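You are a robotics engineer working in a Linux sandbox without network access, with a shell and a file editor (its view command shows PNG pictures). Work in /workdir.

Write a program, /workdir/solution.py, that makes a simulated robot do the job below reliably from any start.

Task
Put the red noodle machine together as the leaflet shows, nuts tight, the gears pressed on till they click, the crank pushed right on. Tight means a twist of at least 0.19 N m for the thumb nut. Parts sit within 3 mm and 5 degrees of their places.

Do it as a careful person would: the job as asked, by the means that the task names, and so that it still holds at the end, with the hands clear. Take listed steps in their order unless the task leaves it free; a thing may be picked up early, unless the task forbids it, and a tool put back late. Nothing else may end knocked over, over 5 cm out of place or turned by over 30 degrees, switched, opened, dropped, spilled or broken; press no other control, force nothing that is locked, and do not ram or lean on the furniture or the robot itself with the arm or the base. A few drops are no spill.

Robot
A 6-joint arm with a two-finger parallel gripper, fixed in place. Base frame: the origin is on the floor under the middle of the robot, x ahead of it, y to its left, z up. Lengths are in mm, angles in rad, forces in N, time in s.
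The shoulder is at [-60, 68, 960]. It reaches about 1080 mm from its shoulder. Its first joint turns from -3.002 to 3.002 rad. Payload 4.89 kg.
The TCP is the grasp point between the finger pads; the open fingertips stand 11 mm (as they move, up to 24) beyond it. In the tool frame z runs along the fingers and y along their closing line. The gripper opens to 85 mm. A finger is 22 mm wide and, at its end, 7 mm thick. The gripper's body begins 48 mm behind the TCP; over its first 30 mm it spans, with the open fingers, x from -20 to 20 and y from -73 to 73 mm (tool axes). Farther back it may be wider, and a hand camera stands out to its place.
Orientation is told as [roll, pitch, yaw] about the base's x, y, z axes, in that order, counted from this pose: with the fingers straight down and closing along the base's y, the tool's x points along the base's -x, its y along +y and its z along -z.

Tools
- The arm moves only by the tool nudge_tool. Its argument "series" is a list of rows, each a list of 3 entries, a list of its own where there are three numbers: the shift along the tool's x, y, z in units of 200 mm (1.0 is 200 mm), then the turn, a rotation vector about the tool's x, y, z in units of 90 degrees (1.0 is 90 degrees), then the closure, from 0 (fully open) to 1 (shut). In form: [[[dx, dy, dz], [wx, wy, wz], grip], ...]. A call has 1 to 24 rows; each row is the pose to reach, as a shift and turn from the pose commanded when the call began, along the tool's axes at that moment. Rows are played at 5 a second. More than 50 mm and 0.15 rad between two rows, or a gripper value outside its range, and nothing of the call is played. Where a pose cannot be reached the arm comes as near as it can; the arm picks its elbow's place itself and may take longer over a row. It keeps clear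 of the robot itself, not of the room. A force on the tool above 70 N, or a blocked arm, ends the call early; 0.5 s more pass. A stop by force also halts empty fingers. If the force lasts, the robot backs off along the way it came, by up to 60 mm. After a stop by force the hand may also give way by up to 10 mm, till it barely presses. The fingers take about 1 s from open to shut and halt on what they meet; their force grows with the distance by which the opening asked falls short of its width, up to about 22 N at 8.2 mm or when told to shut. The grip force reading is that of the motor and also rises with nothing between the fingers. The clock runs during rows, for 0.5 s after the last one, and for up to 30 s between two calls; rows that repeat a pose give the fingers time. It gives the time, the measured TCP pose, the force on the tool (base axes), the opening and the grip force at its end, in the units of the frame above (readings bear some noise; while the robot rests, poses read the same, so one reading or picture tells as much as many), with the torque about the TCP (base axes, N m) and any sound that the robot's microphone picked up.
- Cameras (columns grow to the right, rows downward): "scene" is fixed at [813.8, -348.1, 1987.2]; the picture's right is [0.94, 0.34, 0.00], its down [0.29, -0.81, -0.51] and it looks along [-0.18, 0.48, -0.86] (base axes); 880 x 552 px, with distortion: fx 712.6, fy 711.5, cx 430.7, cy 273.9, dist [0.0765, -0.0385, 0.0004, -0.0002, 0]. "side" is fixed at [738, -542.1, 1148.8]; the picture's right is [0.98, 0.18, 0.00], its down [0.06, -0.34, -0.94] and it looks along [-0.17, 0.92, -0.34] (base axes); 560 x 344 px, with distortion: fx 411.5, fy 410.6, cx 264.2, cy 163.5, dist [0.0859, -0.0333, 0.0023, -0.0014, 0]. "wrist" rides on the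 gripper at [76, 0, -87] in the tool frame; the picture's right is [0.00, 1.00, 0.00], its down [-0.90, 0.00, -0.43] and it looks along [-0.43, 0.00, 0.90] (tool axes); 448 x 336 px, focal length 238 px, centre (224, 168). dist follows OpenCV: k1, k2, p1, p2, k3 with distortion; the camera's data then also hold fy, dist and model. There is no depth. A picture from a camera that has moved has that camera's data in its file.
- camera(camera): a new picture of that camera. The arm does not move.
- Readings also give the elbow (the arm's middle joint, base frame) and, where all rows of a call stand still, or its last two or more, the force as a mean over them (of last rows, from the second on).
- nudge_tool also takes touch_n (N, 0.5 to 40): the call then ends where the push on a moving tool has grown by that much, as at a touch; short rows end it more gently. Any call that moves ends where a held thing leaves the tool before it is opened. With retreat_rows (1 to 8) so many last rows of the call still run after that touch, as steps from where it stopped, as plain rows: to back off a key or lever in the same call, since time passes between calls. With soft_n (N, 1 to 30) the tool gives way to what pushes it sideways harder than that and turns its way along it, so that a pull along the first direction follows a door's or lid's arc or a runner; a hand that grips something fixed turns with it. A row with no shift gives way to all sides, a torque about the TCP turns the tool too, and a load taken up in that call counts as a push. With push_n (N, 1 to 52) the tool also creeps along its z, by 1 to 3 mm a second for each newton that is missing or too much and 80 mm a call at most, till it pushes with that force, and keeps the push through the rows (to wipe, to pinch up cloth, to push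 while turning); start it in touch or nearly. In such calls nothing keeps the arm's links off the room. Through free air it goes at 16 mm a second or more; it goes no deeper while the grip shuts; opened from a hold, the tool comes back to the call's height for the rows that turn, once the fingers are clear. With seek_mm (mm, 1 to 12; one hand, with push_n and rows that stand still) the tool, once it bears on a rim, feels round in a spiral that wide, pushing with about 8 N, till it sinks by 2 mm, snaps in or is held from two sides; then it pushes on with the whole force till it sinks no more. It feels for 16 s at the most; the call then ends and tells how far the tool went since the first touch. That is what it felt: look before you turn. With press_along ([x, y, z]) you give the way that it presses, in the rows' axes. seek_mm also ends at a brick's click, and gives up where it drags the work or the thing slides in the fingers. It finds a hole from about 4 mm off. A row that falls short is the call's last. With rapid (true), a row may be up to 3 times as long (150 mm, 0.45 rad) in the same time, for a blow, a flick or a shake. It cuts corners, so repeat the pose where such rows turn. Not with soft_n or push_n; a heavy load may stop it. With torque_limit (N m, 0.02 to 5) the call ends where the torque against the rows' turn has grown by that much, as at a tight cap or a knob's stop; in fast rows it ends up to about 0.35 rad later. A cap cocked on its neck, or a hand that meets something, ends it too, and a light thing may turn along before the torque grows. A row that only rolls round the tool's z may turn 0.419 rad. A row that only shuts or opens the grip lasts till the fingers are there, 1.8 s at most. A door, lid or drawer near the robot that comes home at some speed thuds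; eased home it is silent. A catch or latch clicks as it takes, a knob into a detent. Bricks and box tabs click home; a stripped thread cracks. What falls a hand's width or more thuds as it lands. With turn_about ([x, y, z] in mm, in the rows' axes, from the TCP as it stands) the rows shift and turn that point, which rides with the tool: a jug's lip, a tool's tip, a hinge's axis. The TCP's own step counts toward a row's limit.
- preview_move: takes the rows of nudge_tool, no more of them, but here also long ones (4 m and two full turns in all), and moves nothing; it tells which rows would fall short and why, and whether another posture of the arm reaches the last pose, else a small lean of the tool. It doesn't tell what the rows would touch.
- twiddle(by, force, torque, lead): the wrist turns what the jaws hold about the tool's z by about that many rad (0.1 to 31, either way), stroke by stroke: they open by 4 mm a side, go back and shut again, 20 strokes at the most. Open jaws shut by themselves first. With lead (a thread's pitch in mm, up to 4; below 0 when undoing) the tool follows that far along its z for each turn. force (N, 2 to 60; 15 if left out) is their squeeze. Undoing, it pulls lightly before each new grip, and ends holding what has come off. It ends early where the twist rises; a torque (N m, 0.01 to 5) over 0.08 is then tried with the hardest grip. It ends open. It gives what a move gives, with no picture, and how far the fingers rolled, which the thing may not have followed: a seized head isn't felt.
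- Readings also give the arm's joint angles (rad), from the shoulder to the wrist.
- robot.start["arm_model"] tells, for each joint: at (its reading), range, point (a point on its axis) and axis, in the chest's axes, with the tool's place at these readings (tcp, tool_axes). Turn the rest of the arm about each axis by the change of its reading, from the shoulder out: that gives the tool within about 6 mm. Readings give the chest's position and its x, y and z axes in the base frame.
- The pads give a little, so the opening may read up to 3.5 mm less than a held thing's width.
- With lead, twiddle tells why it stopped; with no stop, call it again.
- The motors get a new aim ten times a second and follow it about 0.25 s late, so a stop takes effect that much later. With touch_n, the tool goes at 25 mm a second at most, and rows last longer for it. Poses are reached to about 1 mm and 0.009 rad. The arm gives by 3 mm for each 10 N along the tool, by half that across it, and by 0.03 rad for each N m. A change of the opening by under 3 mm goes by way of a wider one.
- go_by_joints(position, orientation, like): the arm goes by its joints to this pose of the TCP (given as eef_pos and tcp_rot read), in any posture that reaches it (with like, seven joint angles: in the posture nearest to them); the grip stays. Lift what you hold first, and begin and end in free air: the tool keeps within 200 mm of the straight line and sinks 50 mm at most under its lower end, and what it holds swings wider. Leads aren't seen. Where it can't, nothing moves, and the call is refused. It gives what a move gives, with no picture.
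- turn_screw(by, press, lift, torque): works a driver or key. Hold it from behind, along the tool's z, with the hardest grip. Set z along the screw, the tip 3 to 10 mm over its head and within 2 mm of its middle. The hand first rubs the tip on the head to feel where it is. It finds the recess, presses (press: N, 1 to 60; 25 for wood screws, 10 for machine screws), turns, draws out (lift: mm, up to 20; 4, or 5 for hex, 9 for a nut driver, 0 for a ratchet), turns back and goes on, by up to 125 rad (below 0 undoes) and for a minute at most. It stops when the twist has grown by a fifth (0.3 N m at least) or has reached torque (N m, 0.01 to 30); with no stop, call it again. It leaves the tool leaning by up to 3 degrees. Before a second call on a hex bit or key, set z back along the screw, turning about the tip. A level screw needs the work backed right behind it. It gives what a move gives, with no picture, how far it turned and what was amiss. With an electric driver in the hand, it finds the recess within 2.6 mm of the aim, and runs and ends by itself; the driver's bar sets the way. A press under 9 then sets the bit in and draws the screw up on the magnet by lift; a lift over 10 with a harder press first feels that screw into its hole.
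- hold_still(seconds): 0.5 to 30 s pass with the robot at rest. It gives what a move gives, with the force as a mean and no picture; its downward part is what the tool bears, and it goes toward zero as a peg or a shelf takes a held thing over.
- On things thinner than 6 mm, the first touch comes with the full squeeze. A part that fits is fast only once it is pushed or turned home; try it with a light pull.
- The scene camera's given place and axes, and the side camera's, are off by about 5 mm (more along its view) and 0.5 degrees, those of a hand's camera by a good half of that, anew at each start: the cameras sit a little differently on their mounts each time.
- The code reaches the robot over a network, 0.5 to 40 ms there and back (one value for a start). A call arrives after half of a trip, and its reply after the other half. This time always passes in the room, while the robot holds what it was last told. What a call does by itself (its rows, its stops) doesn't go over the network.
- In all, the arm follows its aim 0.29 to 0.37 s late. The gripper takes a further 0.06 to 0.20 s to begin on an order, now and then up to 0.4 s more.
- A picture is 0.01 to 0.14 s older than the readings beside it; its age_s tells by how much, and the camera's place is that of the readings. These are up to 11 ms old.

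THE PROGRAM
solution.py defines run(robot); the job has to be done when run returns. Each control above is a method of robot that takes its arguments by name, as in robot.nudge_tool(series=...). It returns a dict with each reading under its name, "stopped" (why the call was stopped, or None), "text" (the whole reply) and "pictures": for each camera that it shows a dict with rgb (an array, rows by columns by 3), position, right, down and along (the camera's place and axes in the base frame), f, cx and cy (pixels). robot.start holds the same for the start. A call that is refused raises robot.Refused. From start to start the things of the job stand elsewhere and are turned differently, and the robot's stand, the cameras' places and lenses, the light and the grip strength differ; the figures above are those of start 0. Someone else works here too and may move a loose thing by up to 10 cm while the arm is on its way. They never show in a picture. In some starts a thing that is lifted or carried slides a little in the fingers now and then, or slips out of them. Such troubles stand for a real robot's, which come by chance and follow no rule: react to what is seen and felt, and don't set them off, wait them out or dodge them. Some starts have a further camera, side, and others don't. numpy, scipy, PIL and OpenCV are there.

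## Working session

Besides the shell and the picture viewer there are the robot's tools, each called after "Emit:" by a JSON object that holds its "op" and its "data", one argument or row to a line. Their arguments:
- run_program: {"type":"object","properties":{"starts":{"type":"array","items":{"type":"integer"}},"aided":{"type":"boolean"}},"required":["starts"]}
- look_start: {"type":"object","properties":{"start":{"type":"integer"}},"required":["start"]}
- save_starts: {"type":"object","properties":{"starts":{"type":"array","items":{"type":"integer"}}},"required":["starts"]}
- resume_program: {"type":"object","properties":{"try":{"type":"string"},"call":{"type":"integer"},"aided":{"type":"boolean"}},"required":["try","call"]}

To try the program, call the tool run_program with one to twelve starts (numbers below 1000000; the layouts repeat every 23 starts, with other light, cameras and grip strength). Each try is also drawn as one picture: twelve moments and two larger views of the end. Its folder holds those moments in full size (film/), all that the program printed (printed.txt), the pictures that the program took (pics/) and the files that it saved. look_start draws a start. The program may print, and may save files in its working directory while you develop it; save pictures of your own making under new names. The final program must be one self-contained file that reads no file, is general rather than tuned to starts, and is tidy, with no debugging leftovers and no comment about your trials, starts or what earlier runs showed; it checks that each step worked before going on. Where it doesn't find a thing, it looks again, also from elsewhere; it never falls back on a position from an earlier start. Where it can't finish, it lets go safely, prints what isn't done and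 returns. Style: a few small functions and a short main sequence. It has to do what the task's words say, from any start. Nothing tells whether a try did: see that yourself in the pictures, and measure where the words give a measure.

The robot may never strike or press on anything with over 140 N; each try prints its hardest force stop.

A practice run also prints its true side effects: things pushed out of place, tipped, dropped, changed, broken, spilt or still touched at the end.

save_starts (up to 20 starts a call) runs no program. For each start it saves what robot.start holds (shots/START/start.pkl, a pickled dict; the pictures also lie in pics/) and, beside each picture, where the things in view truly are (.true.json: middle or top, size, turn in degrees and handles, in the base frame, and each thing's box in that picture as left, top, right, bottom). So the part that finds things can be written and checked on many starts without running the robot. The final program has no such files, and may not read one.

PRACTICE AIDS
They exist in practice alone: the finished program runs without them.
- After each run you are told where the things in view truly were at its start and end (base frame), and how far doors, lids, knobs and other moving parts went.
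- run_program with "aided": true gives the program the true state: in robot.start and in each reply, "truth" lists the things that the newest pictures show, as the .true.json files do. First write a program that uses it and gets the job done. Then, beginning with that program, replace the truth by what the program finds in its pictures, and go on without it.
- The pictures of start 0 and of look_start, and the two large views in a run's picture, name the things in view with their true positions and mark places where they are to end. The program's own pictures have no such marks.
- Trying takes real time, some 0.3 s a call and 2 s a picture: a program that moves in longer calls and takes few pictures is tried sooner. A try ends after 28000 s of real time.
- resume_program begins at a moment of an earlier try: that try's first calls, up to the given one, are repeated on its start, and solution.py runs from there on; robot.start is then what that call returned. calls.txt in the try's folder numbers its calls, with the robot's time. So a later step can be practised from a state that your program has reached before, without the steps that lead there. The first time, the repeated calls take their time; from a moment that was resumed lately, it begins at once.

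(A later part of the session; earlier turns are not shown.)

View /workdir/v/a.png

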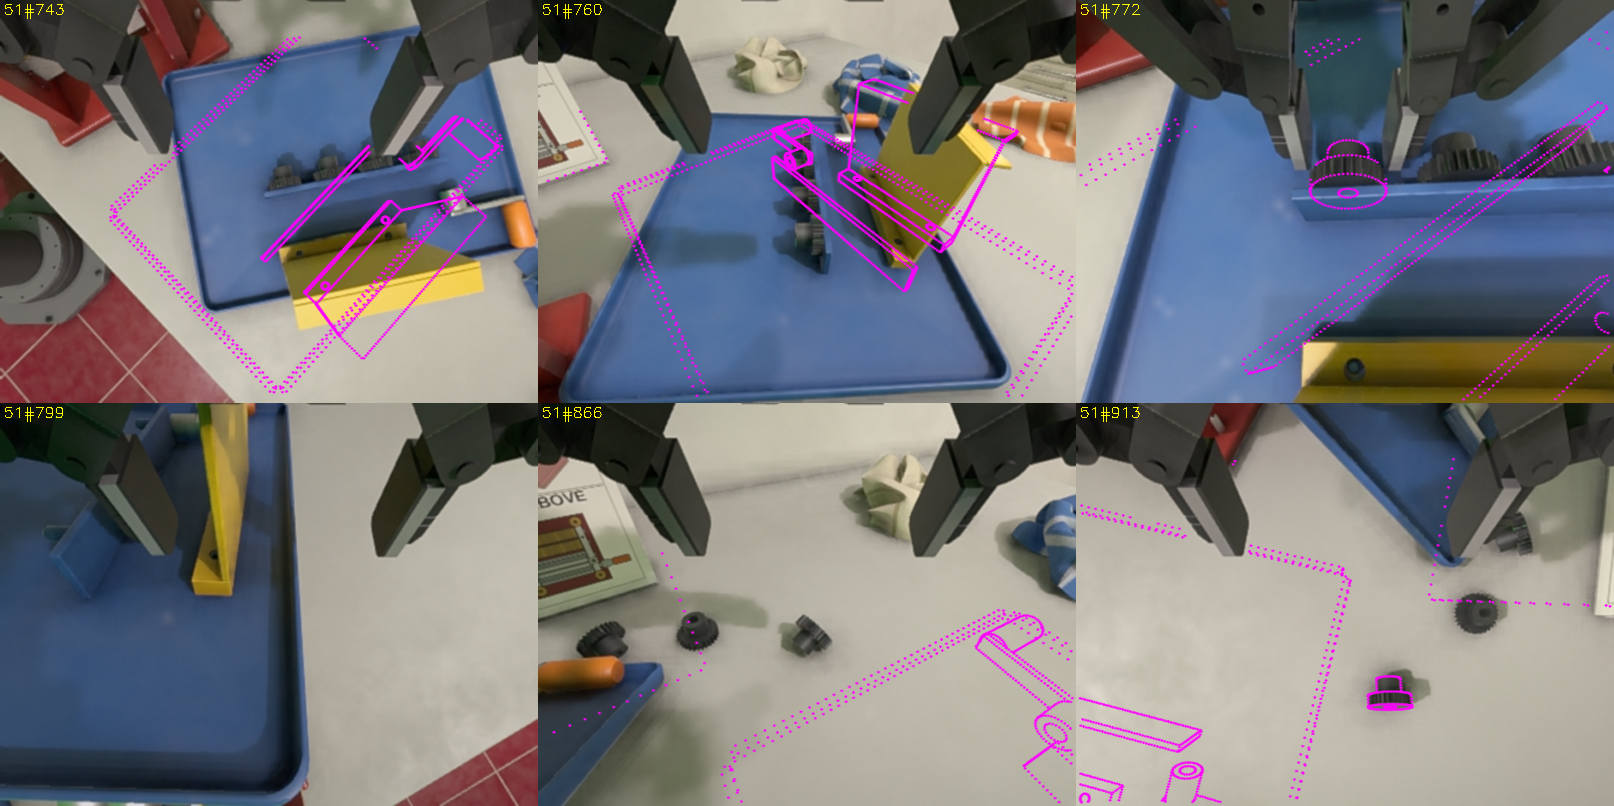

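```bash
cd /workdir && wc -l src/* && cat src/a_geom.py src/b_parts.py src/c_arm.py
```

```text
  180 src/a_geom.py
   59 src/b_parts.py
  152 src/c_arm.py
   84 src/d_handling.py
  304 src/e_vision.py
  223 src/f_bench.py
  140 src/g_plan.py
  278 src/h_job.py
   12 src/i_main.py
 1432 total
"""Puts the noodle machine together, step by step as its leaflet shows.

Every part has a small solid model. The hand camera finds a part by matching the model's edges, measures it
again in the fingers, and the arm then feels it into its place. Poses are 4x4 matrices; mm, rad, N.
"""
import itertools
from collections import namedtuple
from functools import lru_cache

import cv2
import numpy as np
from scipy.spatial.transform import Rotation

inv, norm, rad = np.linalg.inv, np.linalg.norm, np.radians
UP = np.array([0., 0., 1.])


class Failure(Exception):
    """The job cannot be finished."""


class Trouble(Failure):
    """Something went wrong that may go right when it is tried again."""


# ---------------------------------------------------------------- poses and solids

def pose(x=0., y=0., z=0., rx=0., ry=0., rz=0.):
    """A shift and a rotation vector as a matrix."""
    T = np.eye(4)
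    T[:3, :3], T[:3, 3] = cv2.Rodrigues(np.array([rx, ry, rz], float))[0], (x, y, z)
    return T


def turn_of(T):
    return Rotation.from_matrix(T[:3, :3]).as_rotvec()


def yaw_of(T):
    return np.arctan2(T[1, 0], T[0, 0])


def moved(T, points):
    return np.asarray(points, float) @ T[:3, :3].T + T[:3, 3]


def shifted(T, by):
    return pose(*by) @ T


def placed(T, at):
    """The orientation of T at another point."""
    return shifted(T, at - T[:3, 3])


def unit(v):
    return v / np.maximum(norm(v, axis=-1, keepdims=True), 1e-9)


def wrap(angle):
    return (angle + np.pi) % (2 * np.pi) - np.pi


def prism(axis, outline, start, end):
    return np.array([np.insert(np.array(outline, float), axis, c, axis=1) for c in (start, end)])


def box(x0, x1, y0, y1, z0, z1):
    return prism(2, [(x0, y0), (x1, y0), (x1, y1), (x0, y1)], z0, z1)


def rod(axis, radius, start, end, centre=(0, 0)):
    a = np.arange(20) * np.pi / 10
    return prism(axis, np.c_[np.cos(a), np.sin(a)] * radius + centre, start, end)


def faces(solid):
    """Outward normals and offsets of a prism's sides and of its two ends."""
    a, b = solid
    cap = np.cross(a[1] - a[0], a[2] - a[1])
    normals = unit(np.vstack([np.cross(np.roll(a, -1, 0) - a, b - a), cap, cap]))
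    on = np.vstack([a, a[0], b[0]])
    normals *= np.sign(np.sum(normals * (on - solid.mean((0, 1))), 1))[:, None]
    return normals, np.sum(normals * on, 1)


def edge_samples(solid, gap, hole):
    """Rows of (point, direction, normal, other normal) along a prism's edges; a hole has only its two rims."""
    normals, n = faces(solid)[0], solid.shape[1]
    for i in range(n):
        j = (i + 1) % n
        lines = [(solid[0, i], solid[0, j], n), (solid[1, i], solid[1, j], n + 1), (solid[0, i], solid[1, i], (i - 1) % n)]
        for a, b, other in lines[:2 if hole else 3]:
            count = int(norm(b - a) / gap + .6) or int(n > 8 and i % 2 == 0)
            for t in (np.arange(count) + .5) / max(count, 1):
                yield a + t * (b - a), unit(b - a), normals[other if hole else i], normals[other]


class Shape:
    """A union of convex prisms, with points along its edges, and points inside its first prism to judge its colour by."""

    def __init__(self, name, solids, holes=(), colour=None, gap=2.):
        self.name, self.colour = name, colour
        self.planes = [faces(s) for s in solids]
        self.corners = np.vstack([s.reshape(-1, 3) for s in solids])
        self.centre = (self.corners.min(0) + self.corners.max(0)) / 2
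        self.radius = norm(self.corners - self.centre, axis=1).max()
        bulk = np.array([np.ptp(s.reshape(-1, 3), axis=0).prod() for s in solids])
        self.inner = np.vstack([s.mean((0, 1)) * (1 - k) + s.reshape(-1, 3) * k
                                for s, b in zip(solids, bulk) if abs(b - bulk[0]) < 1 for k in (.4, .7)])
        rows = [r for s in solids for r in edge_samples(s, gap, False)]
        rims = [r for s in holes for r in edge_samples(s, gap, True)]
        p, t, n1, n2 = np.array(rows + rims).transpose(1, 0, 2)
        rim, sharp = np.arange(len(p)) >= len(rows), np.sum(n1 * n2, 1) < .85
        filled = sum(1 * (self.distance(p + .05 * (a * n1 + b * n2)) < 0) for a, b in ((1, 1), (1, -1), (-1, 1)))
        real = rim | np.where(sharp, filled % 2 == 0, self.distance(p + .05 * n1) > 0)
        self.points, self.along, self.n1, self.n2, self.sharp = (v[real] for v in (p, t, n1, n2, sharp | rim))

    def distance(self, points):
        """About how far each point is outside the shape; negative inside."""
        return np.min([(points @ n.T - d).max(1) for n, d in self.planes], 0)

    def hides(self, eye, points):
        hidden = np.zeros(len(points), bool)
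        for n, d in self.planes:
            slope = (eye - points) @ n.T
            t = (d - .15 - points @ n.T) / np.where(abs(slope) < 1e-9, 1e-9, slope)
            hidden |= np.where(slope < 0, t, 0).max(1) < np.where(slope >= 0, t, 1).min(1)
        return hidden

    def visible(self, eye):
        a, b = (np.sum((eye - self.points) * n, 1) > 0 for n in (self.n1, self.n2))
        i = np.flatnonzero((a ^ b) | (self.sharp & a & b))
        return i[~self.hides(eye, self.points[i])]


class Thing:
    """A shape at a pose in the base frame."""

    def __init__(self, shape, T):
        self.shape, self.T, self.support, self.evidence = shape, T, 0., 0.

    @property
    def centre(self):
        return moved(self.T, self.shape.centre)

    @property
    def merit(self):
        """How sure a find is, by the share of its edges that were matched and by their number."""
        return self.support + self.evidence / 1500

    @property
    def bottom(self):
        return moved(self.T, self.shape.corners)[:, 2].min()

    def carried(self, T):
        return Thing(self.shape, T @ self.T)

    def distance(self, points):
        return self.shape.distance(moved(inv(self.T), points))

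    def gap(self, other, far):
        """About how far the two things are apart, up to far; negative where they overlap."""
        gap = far
        if norm(self.centre - other.centre) > self.shape.radius + other.shape.radius + far:
            return gap
        for a, b in ((self, other), (other, self)):
            points = moved(inv(a.T) @ b.T, b.shape.points)
            near = points[np.all((points > a.shape.corners.min(0) - far) & (points < a.shape.corners.max(0) + far), 1)]
            gap = min(gap, a.shape.distance(near).min(initial=far))
        return gap

    def overlaps(self, other, depth):
        return self.gap(other, 0) < -depth or other.distance(moved(self.T, self.shape.inner)).min() < 1 - depth / 2

    def may_hide(self, other, eye):
        ray, to = other.centre - eye, self.centre - eye
        return norm(to - ray * np.clip(to @ ray / (ray @ ray), 0, 1)) < self.shape.radius + other.shape.radius


# ---------------------------------------------------------------- the kit

BOTH = (1, -1)
SLOTS = (-47, -17, 17, 47)          # along the frame's y: drive, smooth, ribbed, ribbed
PEGS = (-67.5, -22.5, 22.5, 67.5)    # where the gears hang in their rack
AXLE_Z, WALL_TOP, BAR_TOP, TRAY_FLOOR = 94, 114, 124, 4
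TABLE = 740.                         # about how high the table is; it is measured along with the frame


def frame_shape():
    """The origin lies on the table midway between the walls; x points to the crank's side."""
    solids = [box(-121, 89, -89, 89, 0, 13)]
    cuts = [-84] + [y + m * 5.55 for y in SLOTS for m in (-1, 1)] + [84]
    for m in BOTH:
        solids += [box(m * 60, m * 74, -84, 84, 14, 89), rod(2, 2.4, 14, 29, (-110, m * 45))]
        for a, b in zip(cuts[::2], cuts[1::2]):
            top = [(b - 1.8 * (b < 84) - .01, WALL_TOP), (a + 1.8 * (a > -84) + .01, WALL_TOP)]
            solids.append(prism(0, [(a, 89), (b, 89), (b, 111), *top, (a, 111)], m * 60, m * 74))
        for n in BOTH:
            solids.append(rod(2, 2.9, WALL_TOP, 136.2, (m * 67, n * 72)))
            solids += [box(m * 54.2, m * 60, n * 47 + k * 2.5, n * 47 + k * 7.3, 42, 67.8) for k in BOTH]
    return Shape('frame', solids, colour='red', gap=3)


def roller_shape(name, end):
    """The gear's seat is at -x."""
    return Shape(name, [rod(0, 14.1, -58.4, 58.4), rod(0, 5, -76, -58.4), rod(0, 4, -90.3, -76), rod(0, 5, 58.4, end)])


def gear_shape(name, places, rack=()):
    solids = [rod(0, r, a, b, (y, 0)) for y in places for r, a, b in ((15.7, -4.1, 4.1), (9, 4.1, 16.1))]
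    return Shape(name, [*solids, *rack], [rod(0, 4, -4.1, 16.1, (y, 0)) for y in places], 'black')


def hopper_shape():
    solids = []
    for m in BOTH:
        solids += [prism(0, [(-13.9, 0), (13.9, 0), (23.8, 40), (-23.8, 40)], m * 55.2, m * 58),
                   prism(0, [(m * 13.9, 0), (m * 23.8, 40), (m * 21.1, 40), (m * 11.2, 0)], -55.2, 55.2),
                   box(m * 58, m * 76.5, -9, 9, 9, 13)]
    return Shape('hopper', solids, [rod(2, 3.8, 9, 13, (m * 67, 0)) for m in BOTH])


FRAME, HOPPER = frame_shape(), hopper_shape()
DRIVE, SMOOTH, RIBBED = roller_shape('drive roller', 100.3), roller_shape('smooth roller', 77.3), roller_shape('ribbed roller', 77.3)
PLATE = box(-9.5, -5, -90, 90, -21, 6.5)
GEAR, GEAR_ROW, GEAR_RACK = gear_shape('gear', [0]), gear_shape('row of gears', PEGS, [PLATE]), Shape('gear rack', [PLATE])
WIPER = Shape('wiper', [box(-59, 59, -2, 2, -32, 0)], colour='steel')
BAR = Shape('bar', [box(-84, 84, -7, 7, -10, 0)] + [box(x - 4.8, x + 4.8, -6.9, 6.9, -23, -10) for x in SLOTS]
            + [rod(2, 2.6, 0, 10.7, (m * 32, 0)) for m in BOTH], [rod(2, 3.4, -10, 0, (m * 72, 0)) for m in BOTH], 'steel')
NUT = Shape('thumb nut', [rod(2, 12.9, 5, 14.8), rod(2, 6.8, 0, 5)], [rod(2, 2.8, 0, 14.8)], 'brass')
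GUARD = Shape('guard', [box(-63.8, 63.8, *side) for side in ((3, 17.1, 0, 10), (-.8, 3, 0, 103), (-17.5, -.8, 100, 103))],
              [rod(2, 3.5, 0, 10, (m * 45, 8.3)) for m in BOTH], 'brass')
CRANK = Shape('crank', [rod(0, 10, 0, 20), box(20, 24.8, -9.3, 65.5, -6.6, 6.6), rod(0, 9.9, 25, 69, (58, 0))], [rod(0, 5.3, 0, 20)])
TRAY = Shape('tray', [box(-169.3, 169.3, -121.3, 121.3, 0, 4)] + [box(-166, 166, m * 121.3, m * 126, 0, 11.5) for m in BOTH]
             + [box(m * 169.3, m * 174, -118, 118, 0, 11.5) for m in BOTH], colour='blue', gap=6)
LEAFLET = Shape('leaflet', [prism(0, [(0, 0), (148, 257), (150, 256), (2, 0)], -210, 210)], gap=8)


# ---------------------------------------------------------------- the arm

DOWN = pose(ry=np.pi)                # the tool at zero roll, pitch and yaw
CAMERA = pose(76.3, 0, -86.7) @ pose(ry=-.4457) @ pose(rz=np.pi / 2)
HOUSING = Shape('wrist joint', [rod(2, 65, -65, 65)], gap=10)


def tip_reach(width):
    """How far the fingertips stand beyond the TCP at an opening."""
    return np.sqrt(57.5 ** 2 - (width / 2 - 5.5) ** 2) - 33.2


def fingers(width):
    """The two fingers and the palm as solids in the tool frame."""
    tip, w = tip_reach(width), width / 2
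    outlines = [(11, [(w, tip), (w + 7, tip), (w + 7.5, tip - 38), (w, tip - 38)]),
                (9, [(w + 7, tip - 6.5), (w + 12, tip - 6.5), (w + 14.5, tip - 11), (w + 15, tip - 38), (w + 7, tip - 38)]),
                (19, [(w + 2, tip - 38), (w + 15, tip - 33), (w + 32, tip - 48), (w + 34, -55), (10, -55)]),
                (20, [(0, -48), (40, -48), (40, -60), (0, -60)])]
    return [prism(0, np.array(outline) * (m, 1), -half, half) for half, outline in outlines for m in BOTH]


@lru_cache(None)
def hand_shape(width):
    """Fingers, body, wrist and camera in the tool frame."""
    return Shape('hand', fingers(width) + [box(-20, 20, -66, 66, -90, -55), rod(2, 44, -260, -78), box(50, 98, -22, 22, -112, -76)], gap=4)


def tilt_of(T):
    return np.arccos(np.clip(-T[2, 2], -1, 1))


def lean_and_yaw(T):
    """Splits a tool's orientation into a lean from the vertical and a turn about the vertical."""
    axis = np.cross(-UP, T[:3, 2])
    lean = unit(axis) * np.arctan2(norm(axis), -T[2, 2])
    return lean, yaw_of(pose(0, 0, 0, *-lean) @ T @ DOWN)


def tool_at(point, yaw, lean=(0, 0, 0)):
    return pose(*point, *lean) @ pose(rz=yaw) @ DOWN


class Arm:
    """Moves the tool and keeps the latest readings."""
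    JOINTS = [0, 1, 3, 4, 5, 6]

    def __init__(self, robot):
        self.robot, self.closure, self.least_width, self.heard = robot, 0., None, ''
        self.note(robot.start)
        model, chest = robot.start['arm_model'], np.array(robot.start['chest position'])
        self.home, self.limits, self.pivots, self.axes = (
            np.array(model[k])[self.JOINTS] for k in ('at', 'range', 'point', 'axis'))
        self.pivots = self.pivots + chest
        self.home_tool = pose(*(model['tcp'] + chest))
        self.home_tool[:3, :3] = np.transpose(model['tool_axes'])

    def note(self, reply):
        self.reply, self.width = reply, reply['width']
        self.heard += str(reply.get('heard', ''))
        self.T = pose(*reply['eef_pos'], *Rotation.from_euler('xyz', reply['tcp_rot']).as_rotvec()) @ DOWN
        if self.least_width and self.width < self.least_width:
            self.least_width = None
            raise Trouble('the part slipped out of the fingers')
        return reply

    def links(self, q):
        """The tool's pose, and a point on each joint's axis with its direction, at these joint angles."""
        link, pivots, axes = np.eye(4), [], []
        for pivot, axis, angle in zip(self.pivots, self.axes, q - self.home):
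            pivots.append(moved(link, pivot))
            axes.append(link[:3, :3] @ axis)
            turn = pose(0, 0, 0, *axis * angle)
            turn[:3, 3] = pivot - moved(turn, pivot)
            link = link @ turn
        return link @ self.home_tool, np.array(pivots), np.array(axes)

    def joints_for(self, T):
        """Joint angles that reach T with the elbow up, some travel to spare and the hand off the robot, or None."""
        out = T[:2, 3] - self.pivots[0, :2]
        swing = np.arctan2(out[1], out[0]) - np.arcsin(min(1, 134 / norm(out)))
        q = np.array([swing, .5, 1.4, 1.9, np.pi / 2, wrap(swing - lean_and_yaw(T)[1])])
        for _ in range(20):
            tool, pivots, axes = self.links(q)
            error = np.r_[(T - tool)[:3, 3] / 300, turn_of(T @ inv(tool))]
            if abs(error).max() < 1e-3:
                q[5] = wrap(q[5])
                inside = np.all(abs(q - self.limits.mean(1)) < np.diff(self.limits)[:, 0] / 2 - .06)
                unfolded = q[2] > .25 and .6 < q[4] < 2.5 and (tilt_of(T) < .7 or norm((pivots[3] - pivots[0])[:2]) > 330)
                return q if inside and unfolded else None
            J = np.vstack([np.cross(axes, tool[:3, 3] - pivots).T / 300, axes.T])
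            step = np.linalg.solve(J.T @ J + 1e-4 * np.eye(6), J.T @ error)
            q += step * min(1, .4 / abs(step).max())
        return None

    def wrist_joints(self, T):
        """The housings of the wrist's joints, which come low where the tool leans far."""
        q = self.joints_for(T) if tilt_of(T) > .45 else None
        return [] if q is None else [Thing(HOUSING, pose(*at)) for at in (*self.links(q)[1][3:5], moved(T, (0, 0, -242)))]

    def reaches(self, *poses):
        return all(self.joints_for(T) is not None for T in poses)

    def play(self, path, **options):
        """Runs through the poses; returns why it stopped early, or None."""
        origin = self.T
        for k in range(0, len(path), 24):
            steps = [inv(origin) @ T for T in path[k:k + 24]]
            rows = [[(S[:3, 3] / 200).tolist(), (turn_of(S) / (np.pi / 2)).tolist(), self.closure] for S in steps]
            if self.note(self.robot.nudge_tool(series=rows, **options))['stopped']:
                return self.reply['stopped']
            origin = path[k:k + 24][-1]
        return None

    def within_reach(self, T):
        """T, drawn toward the robot if it is too far out."""
        for back in range(0, 400, 15):
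            near = shifted(T, -back * unit(T[:3, 3] * (1, 1, 0))) @ pose(rz=back / 2000)
            if self.reaches(near):
                return near
        return T

    def route(self, start, goal, step=40.):
        """Poses along a straight line; the wrist turns the way round that its range allows."""
        (lean0, yaw0), (lean1, yaw1) = lean_and_yaw(start), lean_and_yaw(goal)
        shift, turn = (goal - start)[:3, 3], wrap(yaw1 - yaw0)
        if abs(turn) > .1 or norm(shift) > 60:
            a, b = self.joints_for(start), self.joints_for(goal)
            if a is not None and b is not None:
                about = (b[0] - b[5]) - (a[0] - a[5])
                turn = about + wrap(turn - about)
        count = int(max(norm(shift) / step, (abs(turn) + norm(lean1 - lean0)) / .13)) + 1
        return [tool_at(start[:3, 3] + shift * t, yaw0 + turn * t, lean0 + (lean1 - lean0) * t) for t in np.arange(1, count + 1) / count]

    def line(self, goal, step=40., **options):
        return self.play(self.route(self.T, goal, step), **options)

    def press(self, way, force, rows=8, **options):
        """Creeps along a way until the tool pushes with that force."""
        return self.play([self.T] * rows, push_n=force, press_along=(way @ self.T[:3, :3]).tolist(), **options)

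    def open_to(self, width):
        self.closure, self.least_width = float(np.clip(1 - width / 85, 0, 1)), None
        self.play([self.T])

    def rest(self):
        self.note(self.robot.hold_still(seconds=.5))

    def picture(self):
        return self.robot.camera(camera='wrist')['pictures']['wrist']
```

```bash
cd /workdir && cat src/d_handling.py src/e_vision.py
```

```text
# ---------------------------------------------------------------- how each part lies, is held and goes in

# holds: the tool's poses in the part's frame.  width: the part's width between the pads.  cost: how awkward that is.
Grip = namedtuple('Grip', 'cost holds width')

# rests: how the part may lie, best first.  usual: how many of these it is laid out in; it only falls into the others.
# twins: turns of its seat that serve as well.  way: the side of the frame that it comes from.
# entry: how far from its seat it first meets the machine.  shorts: how far from its seat the fingers may leave it.
Handling = namedtuple('Handling', 'rests usual grips twins way entry shorts')


def spins(axis, step):
    return [pose(**{axis: a}) for a in rad(np.arange(0, 360, step))]


ENDS, ROUND, ONLY, ALONG = spins('rz', 180), spins('rx', 10), [pose()], (0, 15, -15, 30, -30)


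def grips(at, width, bite, offsets=(0,), turns=ONLY, pitches=range(-40, 41, 10), cost=0):
    """Ways to pinch a part along the y of a place on it, with the fingertips reaching beyond that place by bite."""
    tool = DOWN @ pose(z=bite - tip_reach(width))
    return [Grip(cost + abs(pitch) + pitch ** 2 / 5 + abs(offset) / 100, [at @ turn @ pose(offset, ry=pitch) @ end @ tool for turn in turns], width)
            for offset, pitch, end in itertools.product(offsets, rad(pitches), ENDS)]


def corner_grips(at, width, depth, offsets=(0,), turns=ONLY, cost=1):
    """Slanting pinches, with a corner of the fingertips reaching below a place on the part by depth."""
    tool = DOWN @ pose(z=-tip_reach(width))
    return [Grip(cost + abs(pitch - rad(45)) + abs(offset) / 100,
                 [at @ side @ turn @ pose(offset, 0, -depth, ry=pitch) @ pose(-11) @ end @ tool for turn in turns], width)
            for offset, side, pitch, end in itertools.product(offsets, ENDS, rad(range(30, 61, 5)), ENDS)]


def lying(shape, *ups):
    """The poses of a shape on a tray's floor, each with one of these directions of its own pointing up."""
    turns = [pose(0, 0, 0, *unit(np.cross(up, UP) + (1e-6, 0, 0)) * np.arccos(up[2] / norm(up))) for up in ups]
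    return [shifted(T, UP * (TRAY_FLOOR - Thing(shape, T).bottom)) for T in turns]


STEEP, HALF_ROUND = range(-50, 51, 5), spins('rz', 15)[:12]
LIP, LIP_EDGE, FOOT_EDGE = pose(0, -7.25, 101.5), pose(0, -17.5, 101.5, rx=np.pi / 2), pose(0, 17.1, 5, rx=-np.pi / 2)
ROLLER = Handling([pose(z=24), pose(z=18)], 1, grips(pose(), 28.2, 6, ALONG, ROUND), spins('rx', 5), UP, 34, (0, 4, 8, 12, 15))
HANDLING = {
    WIPER: Handling([pose(z=38)], 1, grips(pose(z=-7), 4, 7, ALONG), ENDS, UP, 23, (0,)),
    DRIVE: ROLLER, SMOOTH: ROLLER, RIBBED: ROLLER,
    BAR: Handling(lying(BAR, UP, (0, 1, 0)), 2,
                  grips(pose(z=-4), 14, 4, (0, 14, -14, 52, -52)) + grips(pose(z=-11.5, rx=-np.pi / 2), 23, 1.5, (15, -15, 50, -50))
                  + grips(pose(z=-5, rx=-np.pi / 2), 10, 1.5, (67, -67))
                  + grips(pose(z=13.5, rz=np.pi / 2), 69.2, 3.5, pitches=(82, -82)), ENDS, UP, 24, (0,)),
    NUT: Handling(lying(NUT, UP, (1, 0, 0), -UP, (1, 0, 1)), 1,
                  [g for bite in (5, 3, 1) for g in grips(pose(z=11), 25.8, bite, turns=HALF_ROUND, cost=(5 - bite) / 16)]
                  + grips(pose(z=9.8), 25.8, 4, turns=HALF_ROUND, pitches=[m * a for m in BOTH for a in range(50, 131, 10)], cost=.3)
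                  + corner_grips(pose(z=5, rx=np.pi), 25.8, 7.5, (1.5, 3), HALF_ROUND), spins('rz', 15), UP, 14, (5.5,)),
    GEAR: Handling([pose(z=25)] + lying(GEAR, (1, 0, 0), (-.56, 0, 1), (-1, 0, 0)), 1,
                   grips(pose(18.5), 18, 6, turns=ROUND) + corner_grips(pose(16.1, ry=np.pi / 2), 18, 10, turns=HALF_ROUND)
                   + grips(pose(), 31, 4, turns=ROUND, pitches=range(-90, 91, 10), cost=1), ROUND, (-1, 0, 0), 16, (4, 6.5)),
    GUARD: Handling(lying(GUARD, UP, (1, 0, 0), (-1, 0, 0), (0, 1, .167), (0, -1, -.15)), 1,
                    grips(LIP, 20.5, 8, ALONG + (48, -48), pitches=STEEP) + grips(LIP, 20.5, 3, ALONG, cost=.05)
                    + [g for at, width in ((FOOT_EDGE, 10), (LIP_EDGE, 3))
                       for g in grips(at, width, 10, ALONG, pitches=(0,), cost=1) + corner_grips(at, width, 12, ALONG)], ONLY, UP, 17, (6.5, 8)),
    HOPPER: Handling(lying(HOPPER, UP), 1,
                     grips(pose(z=38), 47.6, 10, ALONG) + grips(pose(z=40), 46.2, 12, turns=[pose(rx=.243), pose(rx=-.243)], cost=.2),
                     ENDS, UP, 12, (0,)),
    CRANK: Handling(lying(CRANK, UP, -UP), 2,
                    grips(pose(7.5), 20, 5, (-2.5, -4, -5), ROUND, range(-40, 41, 5))
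                    + grips(pose(22.4, 32.5, rz=np.pi / 2), 4.8, 0, turns=spins('rx', 180), pitches=STEEP, cost=.3)
                    + corner_grips(pose(24.8, ry=np.pi / 2), 20, 16, turns=HALF_ROUND),
                    ROUND, (1, 0, 0), 22, (2, 4, 5)),
}
FREE_STANDING = (BAR, NUT, GUARD, HOPPER, CRANK)

# Leans, about an edge, from which a part tips into its best rest on the table.
ROCKED = {BAR: [pose(0, m * 7, -23, rx=-m * .21) @ pose(0, -m * 7, 23) for m in BOTH],
          GEAR: [pose(-4.1, 0, -15.7, ry=a) @ pose(4.1, 0, 15.7) for a in (.3, .6)]}

# The leaflet's steps: each part with its seat in the frame.
STEPS = ([(WIPER, pose(0, y, 78.6)) for y in (-47, 47)]
         + [(shape, pose(0, y, AXLE_Z)) for shape, y in zip((DRIVE, SMOOTH, RIBBED, RIBBED), SLOTS)]
         + [(BAR, pose(m * 67, 0, BAR_TOP, rz=np.pi / 2)) for m in BOTH]
         + [(NUT, pose(m * 67, n * 72, BAR_TOP)) for m in BOTH for n in BOTH]
         + [(GEAR, pose(-80.1, y, AXLE_Z, rz=np.pi)) for y in SLOTS]
         + [(GUARD, pose(-101.7, 0, 14, rz=np.pi / 2)), (HOPPER, pose(0, -32, 115)), (CRANK, pose(80.3, -47, AXLE_Z, rx=-np.pi / 2))])


# ---------------------------------------------------------------- seeing

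CELL, PAD = 2., 135                  # the search maps: mm per cell, cells of margin
NEARBY = np.array([(0, 0, 0), (5, 0, 0), (-5, 0, 0), (0, 5, 0), (0, -5, 0)])        # where a fit is begun from
NUDGES = [m * row for row in np.diag([5, 5, 6, .2, .2, .2]) for m in BOTH]
EVERY_WAY = [(np.cos(2.4 * k), np.sin(2.4 * k), z / np.sqrt(1 - z * z)) for k, z in enumerate(np.linspace(.99, -.99, 80))]
FULL_TURN = np.arange(120) * np.pi / 60


def some(items, count):
    return items[np.unique(np.linspace(0, len(items) - 1, count).astype(int))]


class View:
    """A picture with its camera's place; free marks the pixels that may be used."""

    def __init__(self, picture, gain=1.):
        axes = Rotation.from_matrix(np.transpose([picture[k] for k in ('right', 'down', 'along')]))
        self.T = pose(*picture['position'], *axes.as_rotvec())
        self.K = np.array([[picture['f'], 0, picture['cx'] - .5], [0, picture.get('fy', picture['f']), picture['cy'] - .5], [0, 0, 1]])
        rgb = cv2.undistort(picture['rgb'], self.K, np.array(picture['dist'])) if 'dist' in picture else picture['rgb']
        self.image = cv2.GaussianBlur((rgb * gain).astype('f4'), (0, 0), .6)
        self.free = np.zeros(rgb.shape[:2], 'u1')
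        self.free[3:-3, 3:-3] = 1

    def on_hand(self, tool, width, mount):
        """Seats the view on the hand, and masks the fingers out."""
        self.nominal = placed(self.T, moved(tool, CAMERA[:3, 3]))
        self.T, self.tool = self.nominal @ mount, tool
        for solid in fingers(width):
            hull = cv2.convexHull(self.project(moved(tool, solid.reshape(-1, 3))).round().astype('i4'))
            cv2.fillConvexPoly(self.free, hull, 0)
            cv2.polylines(self.free, [hull], True, 0, 5)
        return self

    def project(self, points):
        h = moved(inv(self.T), points) @ self.K.T
        return h[..., :2] / np.maximum(h[..., 2:], 1)

    def shows(self, points, others=()):
        """Which points lie in the picture, clear of the fingers and of the other things."""
        u, v = np.clip(self.project(points).round(), 0, np.array(self.free.shape[::-1]) - 1).astype(int).T
        shown = self.free[v, u] > 0
        for other in others:
            back = inv(other.T)
            shown[shown] = ~other.shape.hides(moved(back, self.T[:3, 3]), moved(back, points[shown]))
        return shown

    def colours(self, points, others=()):
        return self.image[tuple(self.project(points[self.shows(points, others)]).round().astype(int).T[::-1])]

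    def match(self, thing, reach, others=()):
        """Looks up to reach pixels across each visible edge of a thing for the picture's edge.

        Gives the offsets, the edges' strengths, the points, and the pixels that each point crosses per mm of its travel.
        """
        i = thing.shape.visible(moved(inv(thing.T), self.T[:3, 3]))
        i = i[self.shows(moved(thing.T, thing.shape.points[i]), others)]
        points = moved(thing.T, thing.shape.points[i])
        if not len(i):
            return np.zeros(0), np.zeros(0), points, points
        at = self.project(points)
        along = unit(self.project(points + .1 * thing.shape.along[i] @ thing.T[:3, :3].T) - at)
        across, steps = along[:, ::-1] * (1, -1), np.arange(-reach - 1, reach + 1.01, .5)
        strips = [cv2.remap(self.image, ((at + k * along)[:, None] + steps[:, None] * across[:, None]).astype('f4'),
                            None, cv2.INTER_CUBIC, borderMode=cv2.BORDER_REPLICATE) for k in (-1, 0, 1)]
        profile = sum(strips) / 3
        slope, askew = norm(profile[:, 2:] - profile[:, :-2], axis=2), norm(strips[2] - strips[0], axis=2)[:, 2:-2] / 2
        before, here, after, steps = slope[:, :-2], slope[:, 1:-1], slope[:, 2:], steps[2:-2]
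        merit = ((here >= before) & (here > after)) * np.sqrt(here) * np.exp(-(steps / (reach + .5)) ** 2)
        best = np.arange(len(i)), merit.argmax(1)
        bend = np.minimum((before - 2 * here + after)[best], -1e-6)
        offset = steps[best[1]] + np.clip((before - after)[best] / bend / 4, -.5, .5)
        strength = np.clip((here[best] - 2) / 12, 0, 1) * (merit[best] > 0) * np.exp(-(askew[best] / (.35 * here[best] + 1)) ** 2)
        seen = moved(inv(self.T), points)
        rates = np.c_[across, -np.sum(across * seen[:, :2], 1) / seen[:, 2]] * self.K[0, 0] / seen[:, 2:]
        return offset, strength, points, rates @ self.T[:3, :3].T


def rates_about(T, points, rates):
    """Pixels crossed per shift along, and per turn about, the axes of T."""
    rates = rates @ T[:3, :3]
    return np.c_[rates, np.cross(moved(inv(T), points), rates)]


def fit(thing, views, spread, others=(), reaches=(5, 3, 2, 1.5, 1.5), pivot=None, mount_spread=(0,) * 6):
    """A copy of the thing whose edges match the views; spread says how far it may give along and about the pivot's axes.

    With mount_spread the camera's seat on the hand is fitted as well, and the views are corrected.
    """
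    pivot = pose(*thing.centre) if pivot is None else pivot
    spread, total = np.r_[spread, mount_spread], np.zeros(12)
    others = [t for t in others if any(t.may_hide(thing, view.T[:3, 3]) for view in views)]
    for reach in reaches:
        matches = [view.match(thing, reach, others) for view in views]
        offset, strength, points, rates = (np.concatenate(v) for v in zip(*matches))
        by_mount = np.vstack([-rates_about(view.T, *m[2:]) for view, m in zip(views, matches)])
        slopes, step = np.c_[rates_about(pivot, points, rates), by_mount] * spread, np.zeros(12)
        for _ in range(5):
            weighted = slopes.T * strength / (1 + ((offset - slopes @ step) * 4 / reach) ** 2)
            step = np.linalg.solve(weighted @ slopes + np.eye(12), weighted @ offset - total)
        total += step
        thing = thing.carried(pivot @ pose(*(step * spread)[:6]) @ inv(pivot))
        for view in views:
            view.T = view.T @ pose(*(step * spread)[6:])
    hits, shares = np.sqrt(strength) * np.exp(-((offset - slopes @ step) / .7) ** 2), unit(rates @ thing.T[:3, :3]) ** 2
    by_axis = (hits @ shares + 5 * hits.sum() / (len(hits) + 10)) / (shares.sum(0) + 5)
    thing.support, thing.evidence = np.prod(by_axis) ** (1 / 3), np.sum(hits - .3)
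    return thing


def has_colour(rgb, colour):
    r, g, b = np.moveaxis(rgb, -1, 0) + 3
    return {'red': (r > 1.5 * g) & (r > 1.5 * b), 'blue': (b > 1.7 * r) & (b > 1.2 * g), 'brass': (g > 1.4 * b) & (g > .6 * r),
            'black': (g < 80) & (b < 1.45 * r) & (r < 1.4 * g), 'steel': (g > 70) & (b < 1.25 * r) & (g < 1.6 * b), None: g > 0}[colour]


def colours_of(thing, views, others=()):
    return np.vstack([view.colours(moved(thing.T, thing.shape.inner), others) for view in views])


class EdgeMaps:
    """The edges that several views agree on, over level planes above a patch of the table.

    An edge is a complex number with twice its angle, so that clutter cancels out.
    """

    def __init__(self, views, patch, half):
        self.views, self.levels = views, {}
        self.size = tuple(int(h * 2 / CELL) for h in half)
        self.corner = patch @ pose(-half[0], -half[1])

    def mean(self, height, measure):
        """A measure of the pictures, laid onto the plane at a height and averaged over the views."""
        total, count = 0, .5
        for view in self.views:
            P = (inv(view.T) @ shifted(self.corner, UP * height))[:3]
            P = np.c_[P[:, :2] * CELL, P[:, 3]]
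            image, free = (cv2.warpPerspective(a, view.K @ P, self.size, flags=cv2.INTER_LINEAR | cv2.WARP_INVERSE_MAP)
                           for a in (view.image, view.free.astype('f4')))
            y, x = np.ogrid[:self.size[1], :self.size[0]]
            depth = ((P[2, 0] * x + P[2, 1] * y + P[2, 2]) / (view.T[2, 3] - self.corner[2, 3])).astype('f4')
            weight = cv2.erode(free, None) * np.clip(1.8 - depth, .02, 1) * (depth > 0)
            total, count = total + weight * measure(image), count + weight
        return total / count

    @staticmethod
    def edges(image):
        image = np.sqrt(image + 10)
        edge = ((cv2.Sobel(image, -1, 0, 1, ksize=1) - 1j * cv2.Sobel(image, -1, 1, 0, ksize=1)) ** 2).sum(2)
        return edge / (abs(edge) + cv2.GaussianBlur(abs(edge), (0, 0), 1.5) + .15)

    def level(self, height):
        if height not in self.levels:
            edges = np.pad(self.mean(height, self.edges), PAD)
            self.levels[height] = edges.real.astype('f4'), edges.imag.astype('f4')
        return self.levels[height]

    def room(self):
        """For each cell, how far it is to anything but plain table or tray."""
        busy = cv2.GaussianBlur(self.mean(2, lambda image: abs(self.edges(image))), (0, 0), 1.5)
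        seen = self.mean(2, lambda image: 1)
        plain = np.pad(((busy < .2 * seen) & (seen > .4))[1:-1, 1:-1], 1)
        return cv2.distanceTransform(plain.astype('u1'), cv2.DIST_L2, 3) * CELL

    def stamp(self, planes, points, shares):
        """For each cell, the weighted sum of padded planes at points around it."""
        (w, h), total = self.size, np.zeros(self.size[::-1], 'f4')
        for plane, (x, y), share in zip(planes, (points[:, :2] / CELL).round().astype(int) + PAD, shares):
            cv2.scaleAdd(plane[y:y + h, x:x + w], share, total, total)
        return total

    def search(self, shape, rest, turns, count):
        """The likeliest poses of a shape that lies as rest says, anywhere and turned by any of the given angles."""
        i = shape.visible(moved(inv(rest), moved(rest, shape.centre) + (3, 5, 2000)))
        i = some(i[abs(shape.along[i] @ rest[2, :3]) < .7], 90)
        points, inner = moved(rest, shape.points[i]), moved(rest, some(shape.inner, 23))
        double = (shape.along[i] @ (rest[0, :3] + 1j * rest[1, :3])) ** 2
        weights = 1 / np.sqrt((abs(double - double[:, None]) < 1).sum(1))
        planes = [plane for z in points[:, 2] for plane in self.level(5 * round(z / 5))]
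        if shape.colour:
            tint = np.pad(self.mean(inner[:, 2].mean(), lambda image: has_colour(image, shape.colour)), PAD).astype('f4')
        best, which = np.full(self.size[::-1], -1.), np.zeros(self.size[::-1])
        for turn in turns:
            shares = (double * np.exp(2j * turn) * weights / weights.sum()).view(float)
            score = self.stamp(planes, moved(pose(rz=turn), points).repeat(2, 0), shares)
            if shape.colour:
                share = self.stamp([tint] * len(inner), moved(pose(rz=turn), inner), [1 / len(inner)] * len(inner))
                score = share + score if shape.colour == 'black' else score * (np.minimum(share, .6) + .1)
            which[score > best] = turn
            best = np.maximum(best, score)
        found = []
        for _ in range(count):
            y, x = np.unravel_index(best.argmax(), best.shape)
            found.append(Thing(shape, self.corner @ pose(x * CELL, y * CELL, rz=which[y, x]) @ rest))
            cv2.circle(best, (int(x), int(y)), int(4 + (shape.radius / 40) ** 2), -1, -1)
        return found


def nearest_views(thing, views, count):
    points = moved(thing.T, thing.shape.points[::7])
    merit = [view.shows(points).mean() / norm(thing.centre - view.T[:3, 3]) for view in views]
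    return [views[i] for i in np.argsort(merit)[::-1][:count]]


def measure(thing, views, others, spread=(6, 6, 3, .04, .04, .15), reaches=(5, 3, 2, 1.5, 1.5)):
    """Fits a resting thing, and lowers its support if its colour is wrong."""
    views = nearest_views(thing, views, 4)
    thing = fit(thing, views, spread, others, reaches)
    right = has_colour(colours_of(thing, views, others), thing.shape.colour)
    thing.support *= min(1, 1.25 * right.sum() / (len(right) + 1))
    return thing


def settle(part, views, others, table):
    """Measures a part from close by; it is taken to lie level, on a tray or beside it, unless a lean fits clearly better."""
    def measured(T, spread):
        return measure(Thing(part.shape, T), views, others, spread, reaches=(8, 5, 3, 2, 1.5))
    tries = [measured(part.T, (4, 4, 2, .02, .02, .03))]
    tries[0].evidence -= .08 * abs(tries[0].evidence) + 8
    for rest, floor in itertools.product(HANDLING[part.shape].rests, (table, table - TRAY_FLOOR)):
        up = part.T[:3, :3] @ rest[2, :3]
        if up[2] > .9 and abs(floor + rest[2, 3] - part.T[2, 3]) < 9:
            level = placed(pose(0, 0, 0, *np.cross(up, UP)) @ part.T, np.r_[part.T[:2, 3], floor + rest[2, 3]])
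            tries += [measured(level @ pose(*by @ rest[:3, :3]), (3, 3, .1, .001, .001, .03)) for by in NEARBY]
    return max(tries, key=lambda t: t.evidence)


def best_way_round(thing, views, others):
    """Tries a thing that looks much the same when turned about, from places nearby."""
    ways = 4 if thing.shape is GEAR else 2
    twins = [placed(pose(rz=2 * np.pi * k / ways) @ thing.T, thing.T[:3, 3]) for k in range(ways)]
    tries = [measure(Thing(thing.shape, T @ pose(*by)), views, others, reaches=(5, 2.5, 1.5)) for T in twins for by in NEARBY]
    return measure(max(tries, key=lambda t: t.evidence), views, others, reaches=(3, 2, 1.5, 1.5))


def surest(tries, others, least, depth):
    """The tries of some merit, the surest first, that are not inside another thing by more than depth."""
    found = []
    for thing in sorted(tries, key=lambda t: -t.merit):
        if thing.merit > least and not any(thing.overlaps(t, depth) for t in others + found):
            found.append(thing)
    return found


def find(shape, rests, maps, others, count, turns=FULL_TURN, least=.2):
    """Up to count things of a shape on the maps' patch, the surest first, none of them inside another thing."""
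    guesses = [g for rest in rests for g in maps.search(shape, rest, turns, 20 + 4 * count)]
    tries = [measure(g, maps.views, others, reaches=(5, 2.5, 1.5)) for g in guesses if not any(g.overlaps(t, 5) for t in others)]
    likely = dict.fromkeys(tries[:count + 1] + sorted(tries, key=lambda t: -t.merit)[:3 + 2 * count])
    return surest([best_way_round(t, maps.views, others) for t in likely], others, least, 1.5)[:count]


def climb(thing, views, others):
    """Shifts and leans a thing every way for as long as it then fits better; a fit that ends inside the table is marked down."""
    while True:
        pivot = pose(*thing.centre)
        tries = [measure(thing.carried(pivot @ pose(*by) @ inv(pivot)), views, others, (4, 4, 4, .1, .1, .1), (5, 2.5, 1.5)) for by in NUDGES]
        best = max(tries, key=lambda t: t.evidence)
        if best.evidence < thing.evidence + 3:
            break
        thing = best
    sunk = np.clip(TABLE - 2.5 - thing.bottom, 0, 4)
    thing.support, thing.evidence = thing.support - .03 * sunk, thing.evidence - 15 * sunk
    return thing


def find_fallen(shape, maps, others, ups=()):
    """The likeliest places of a part in any of its rests, or with one of these directions up, maybe on top of other things."""
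    fits = []
    for lie, count in [(rest, 10) for rest in HANDLING[shape].rests] + [(lie, 2) for lie in lying(shape, *ups)]:
        stacks = [[guess.carried(pose(z=lift)) for lift in (0, 8, 16)] for guess in maps.search(shape, lie, FULL_TURN, count)]
        clear = [next((g for g in stack if not any(g.overlaps(t, 4) for t in others)), None) for stack in stacks]
        fits += [measure(g, maps.views, others, (6, 6, 6, .1, .1, .15), (7, 4, 2.5, 1.5)) for g in clear if g]
    likely = dict.fromkeys(fits[:1] + sorted(fits, key=lambda t: -t.evidence)[:5] + sorted(fits, key=lambda t: -t.support)[:5])
    found = surest([climb(best_way_round(t, maps.views, others), maps.views, others) for t in likely], others, .25, 3)
    return sorted(found, key=lambda t: -t.evidence)


def blue_blobs(maps, size):
    """The blue areas on a patch, each as how unlike it is to a rectangle of that size, and its middle."""
    blobs = []
    for gain, gap in itertools.product((.85, 1, 1.2, 1.4), (9, 23)):
        blue = (maps.mean(8, lambda image: has_colour(image * (1 / gain, 1, 1), 'blue')) > .02).astype('u1')
        blue = cv2.morphologyEx(cv2.morphologyEx(blue, cv2.MORPH_OPEN, np.ones((3, 3))), cv2.MORPH_CLOSE, np.ones((gap, gap)))
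        for outline in cv2.findContours(blue, cv2.RETR_EXTERNAL, cv2.CHAIN_APPROX_SIMPLE)[0]:
            (middle, sides, _), area = cv2.minAreaRect(outline), cv2.contourArea(cv2.convexHull(outline))
            if area * CELL ** 2 > .3 * np.prod(size):
                misfit = abs(np.sort(sides) * CELL / np.sort(size) - 1).sum() - area / np.prod(sides)
                blobs.append((misfit, moved(maps.corner, np.r_[middle, 0] * CELL)))
    return blobs


def name_rollers(rollers, views):
    """The two yellowest rollers are ribbed; of the others, the one with a long shaft is the drive roller."""
    def yellowness(roller):
        r, _, b = np.median(colours_of(roller, nearest_views(roller, views, 4)), 0) + 3
        return r / b
    rollers = sorted(rollers, key=yellowness)
    long = [best_way_round(Thing(DRIVE, r.T), views, []) for r in rollers[:2]]
    k = int(np.argmax([a.evidence - b.evidence for a, b in zip(long, rollers)]))
    return [long[k], rollers[1 - k]] + [Thing(RIBBED, r.T) for r in rollers[2:]]
```

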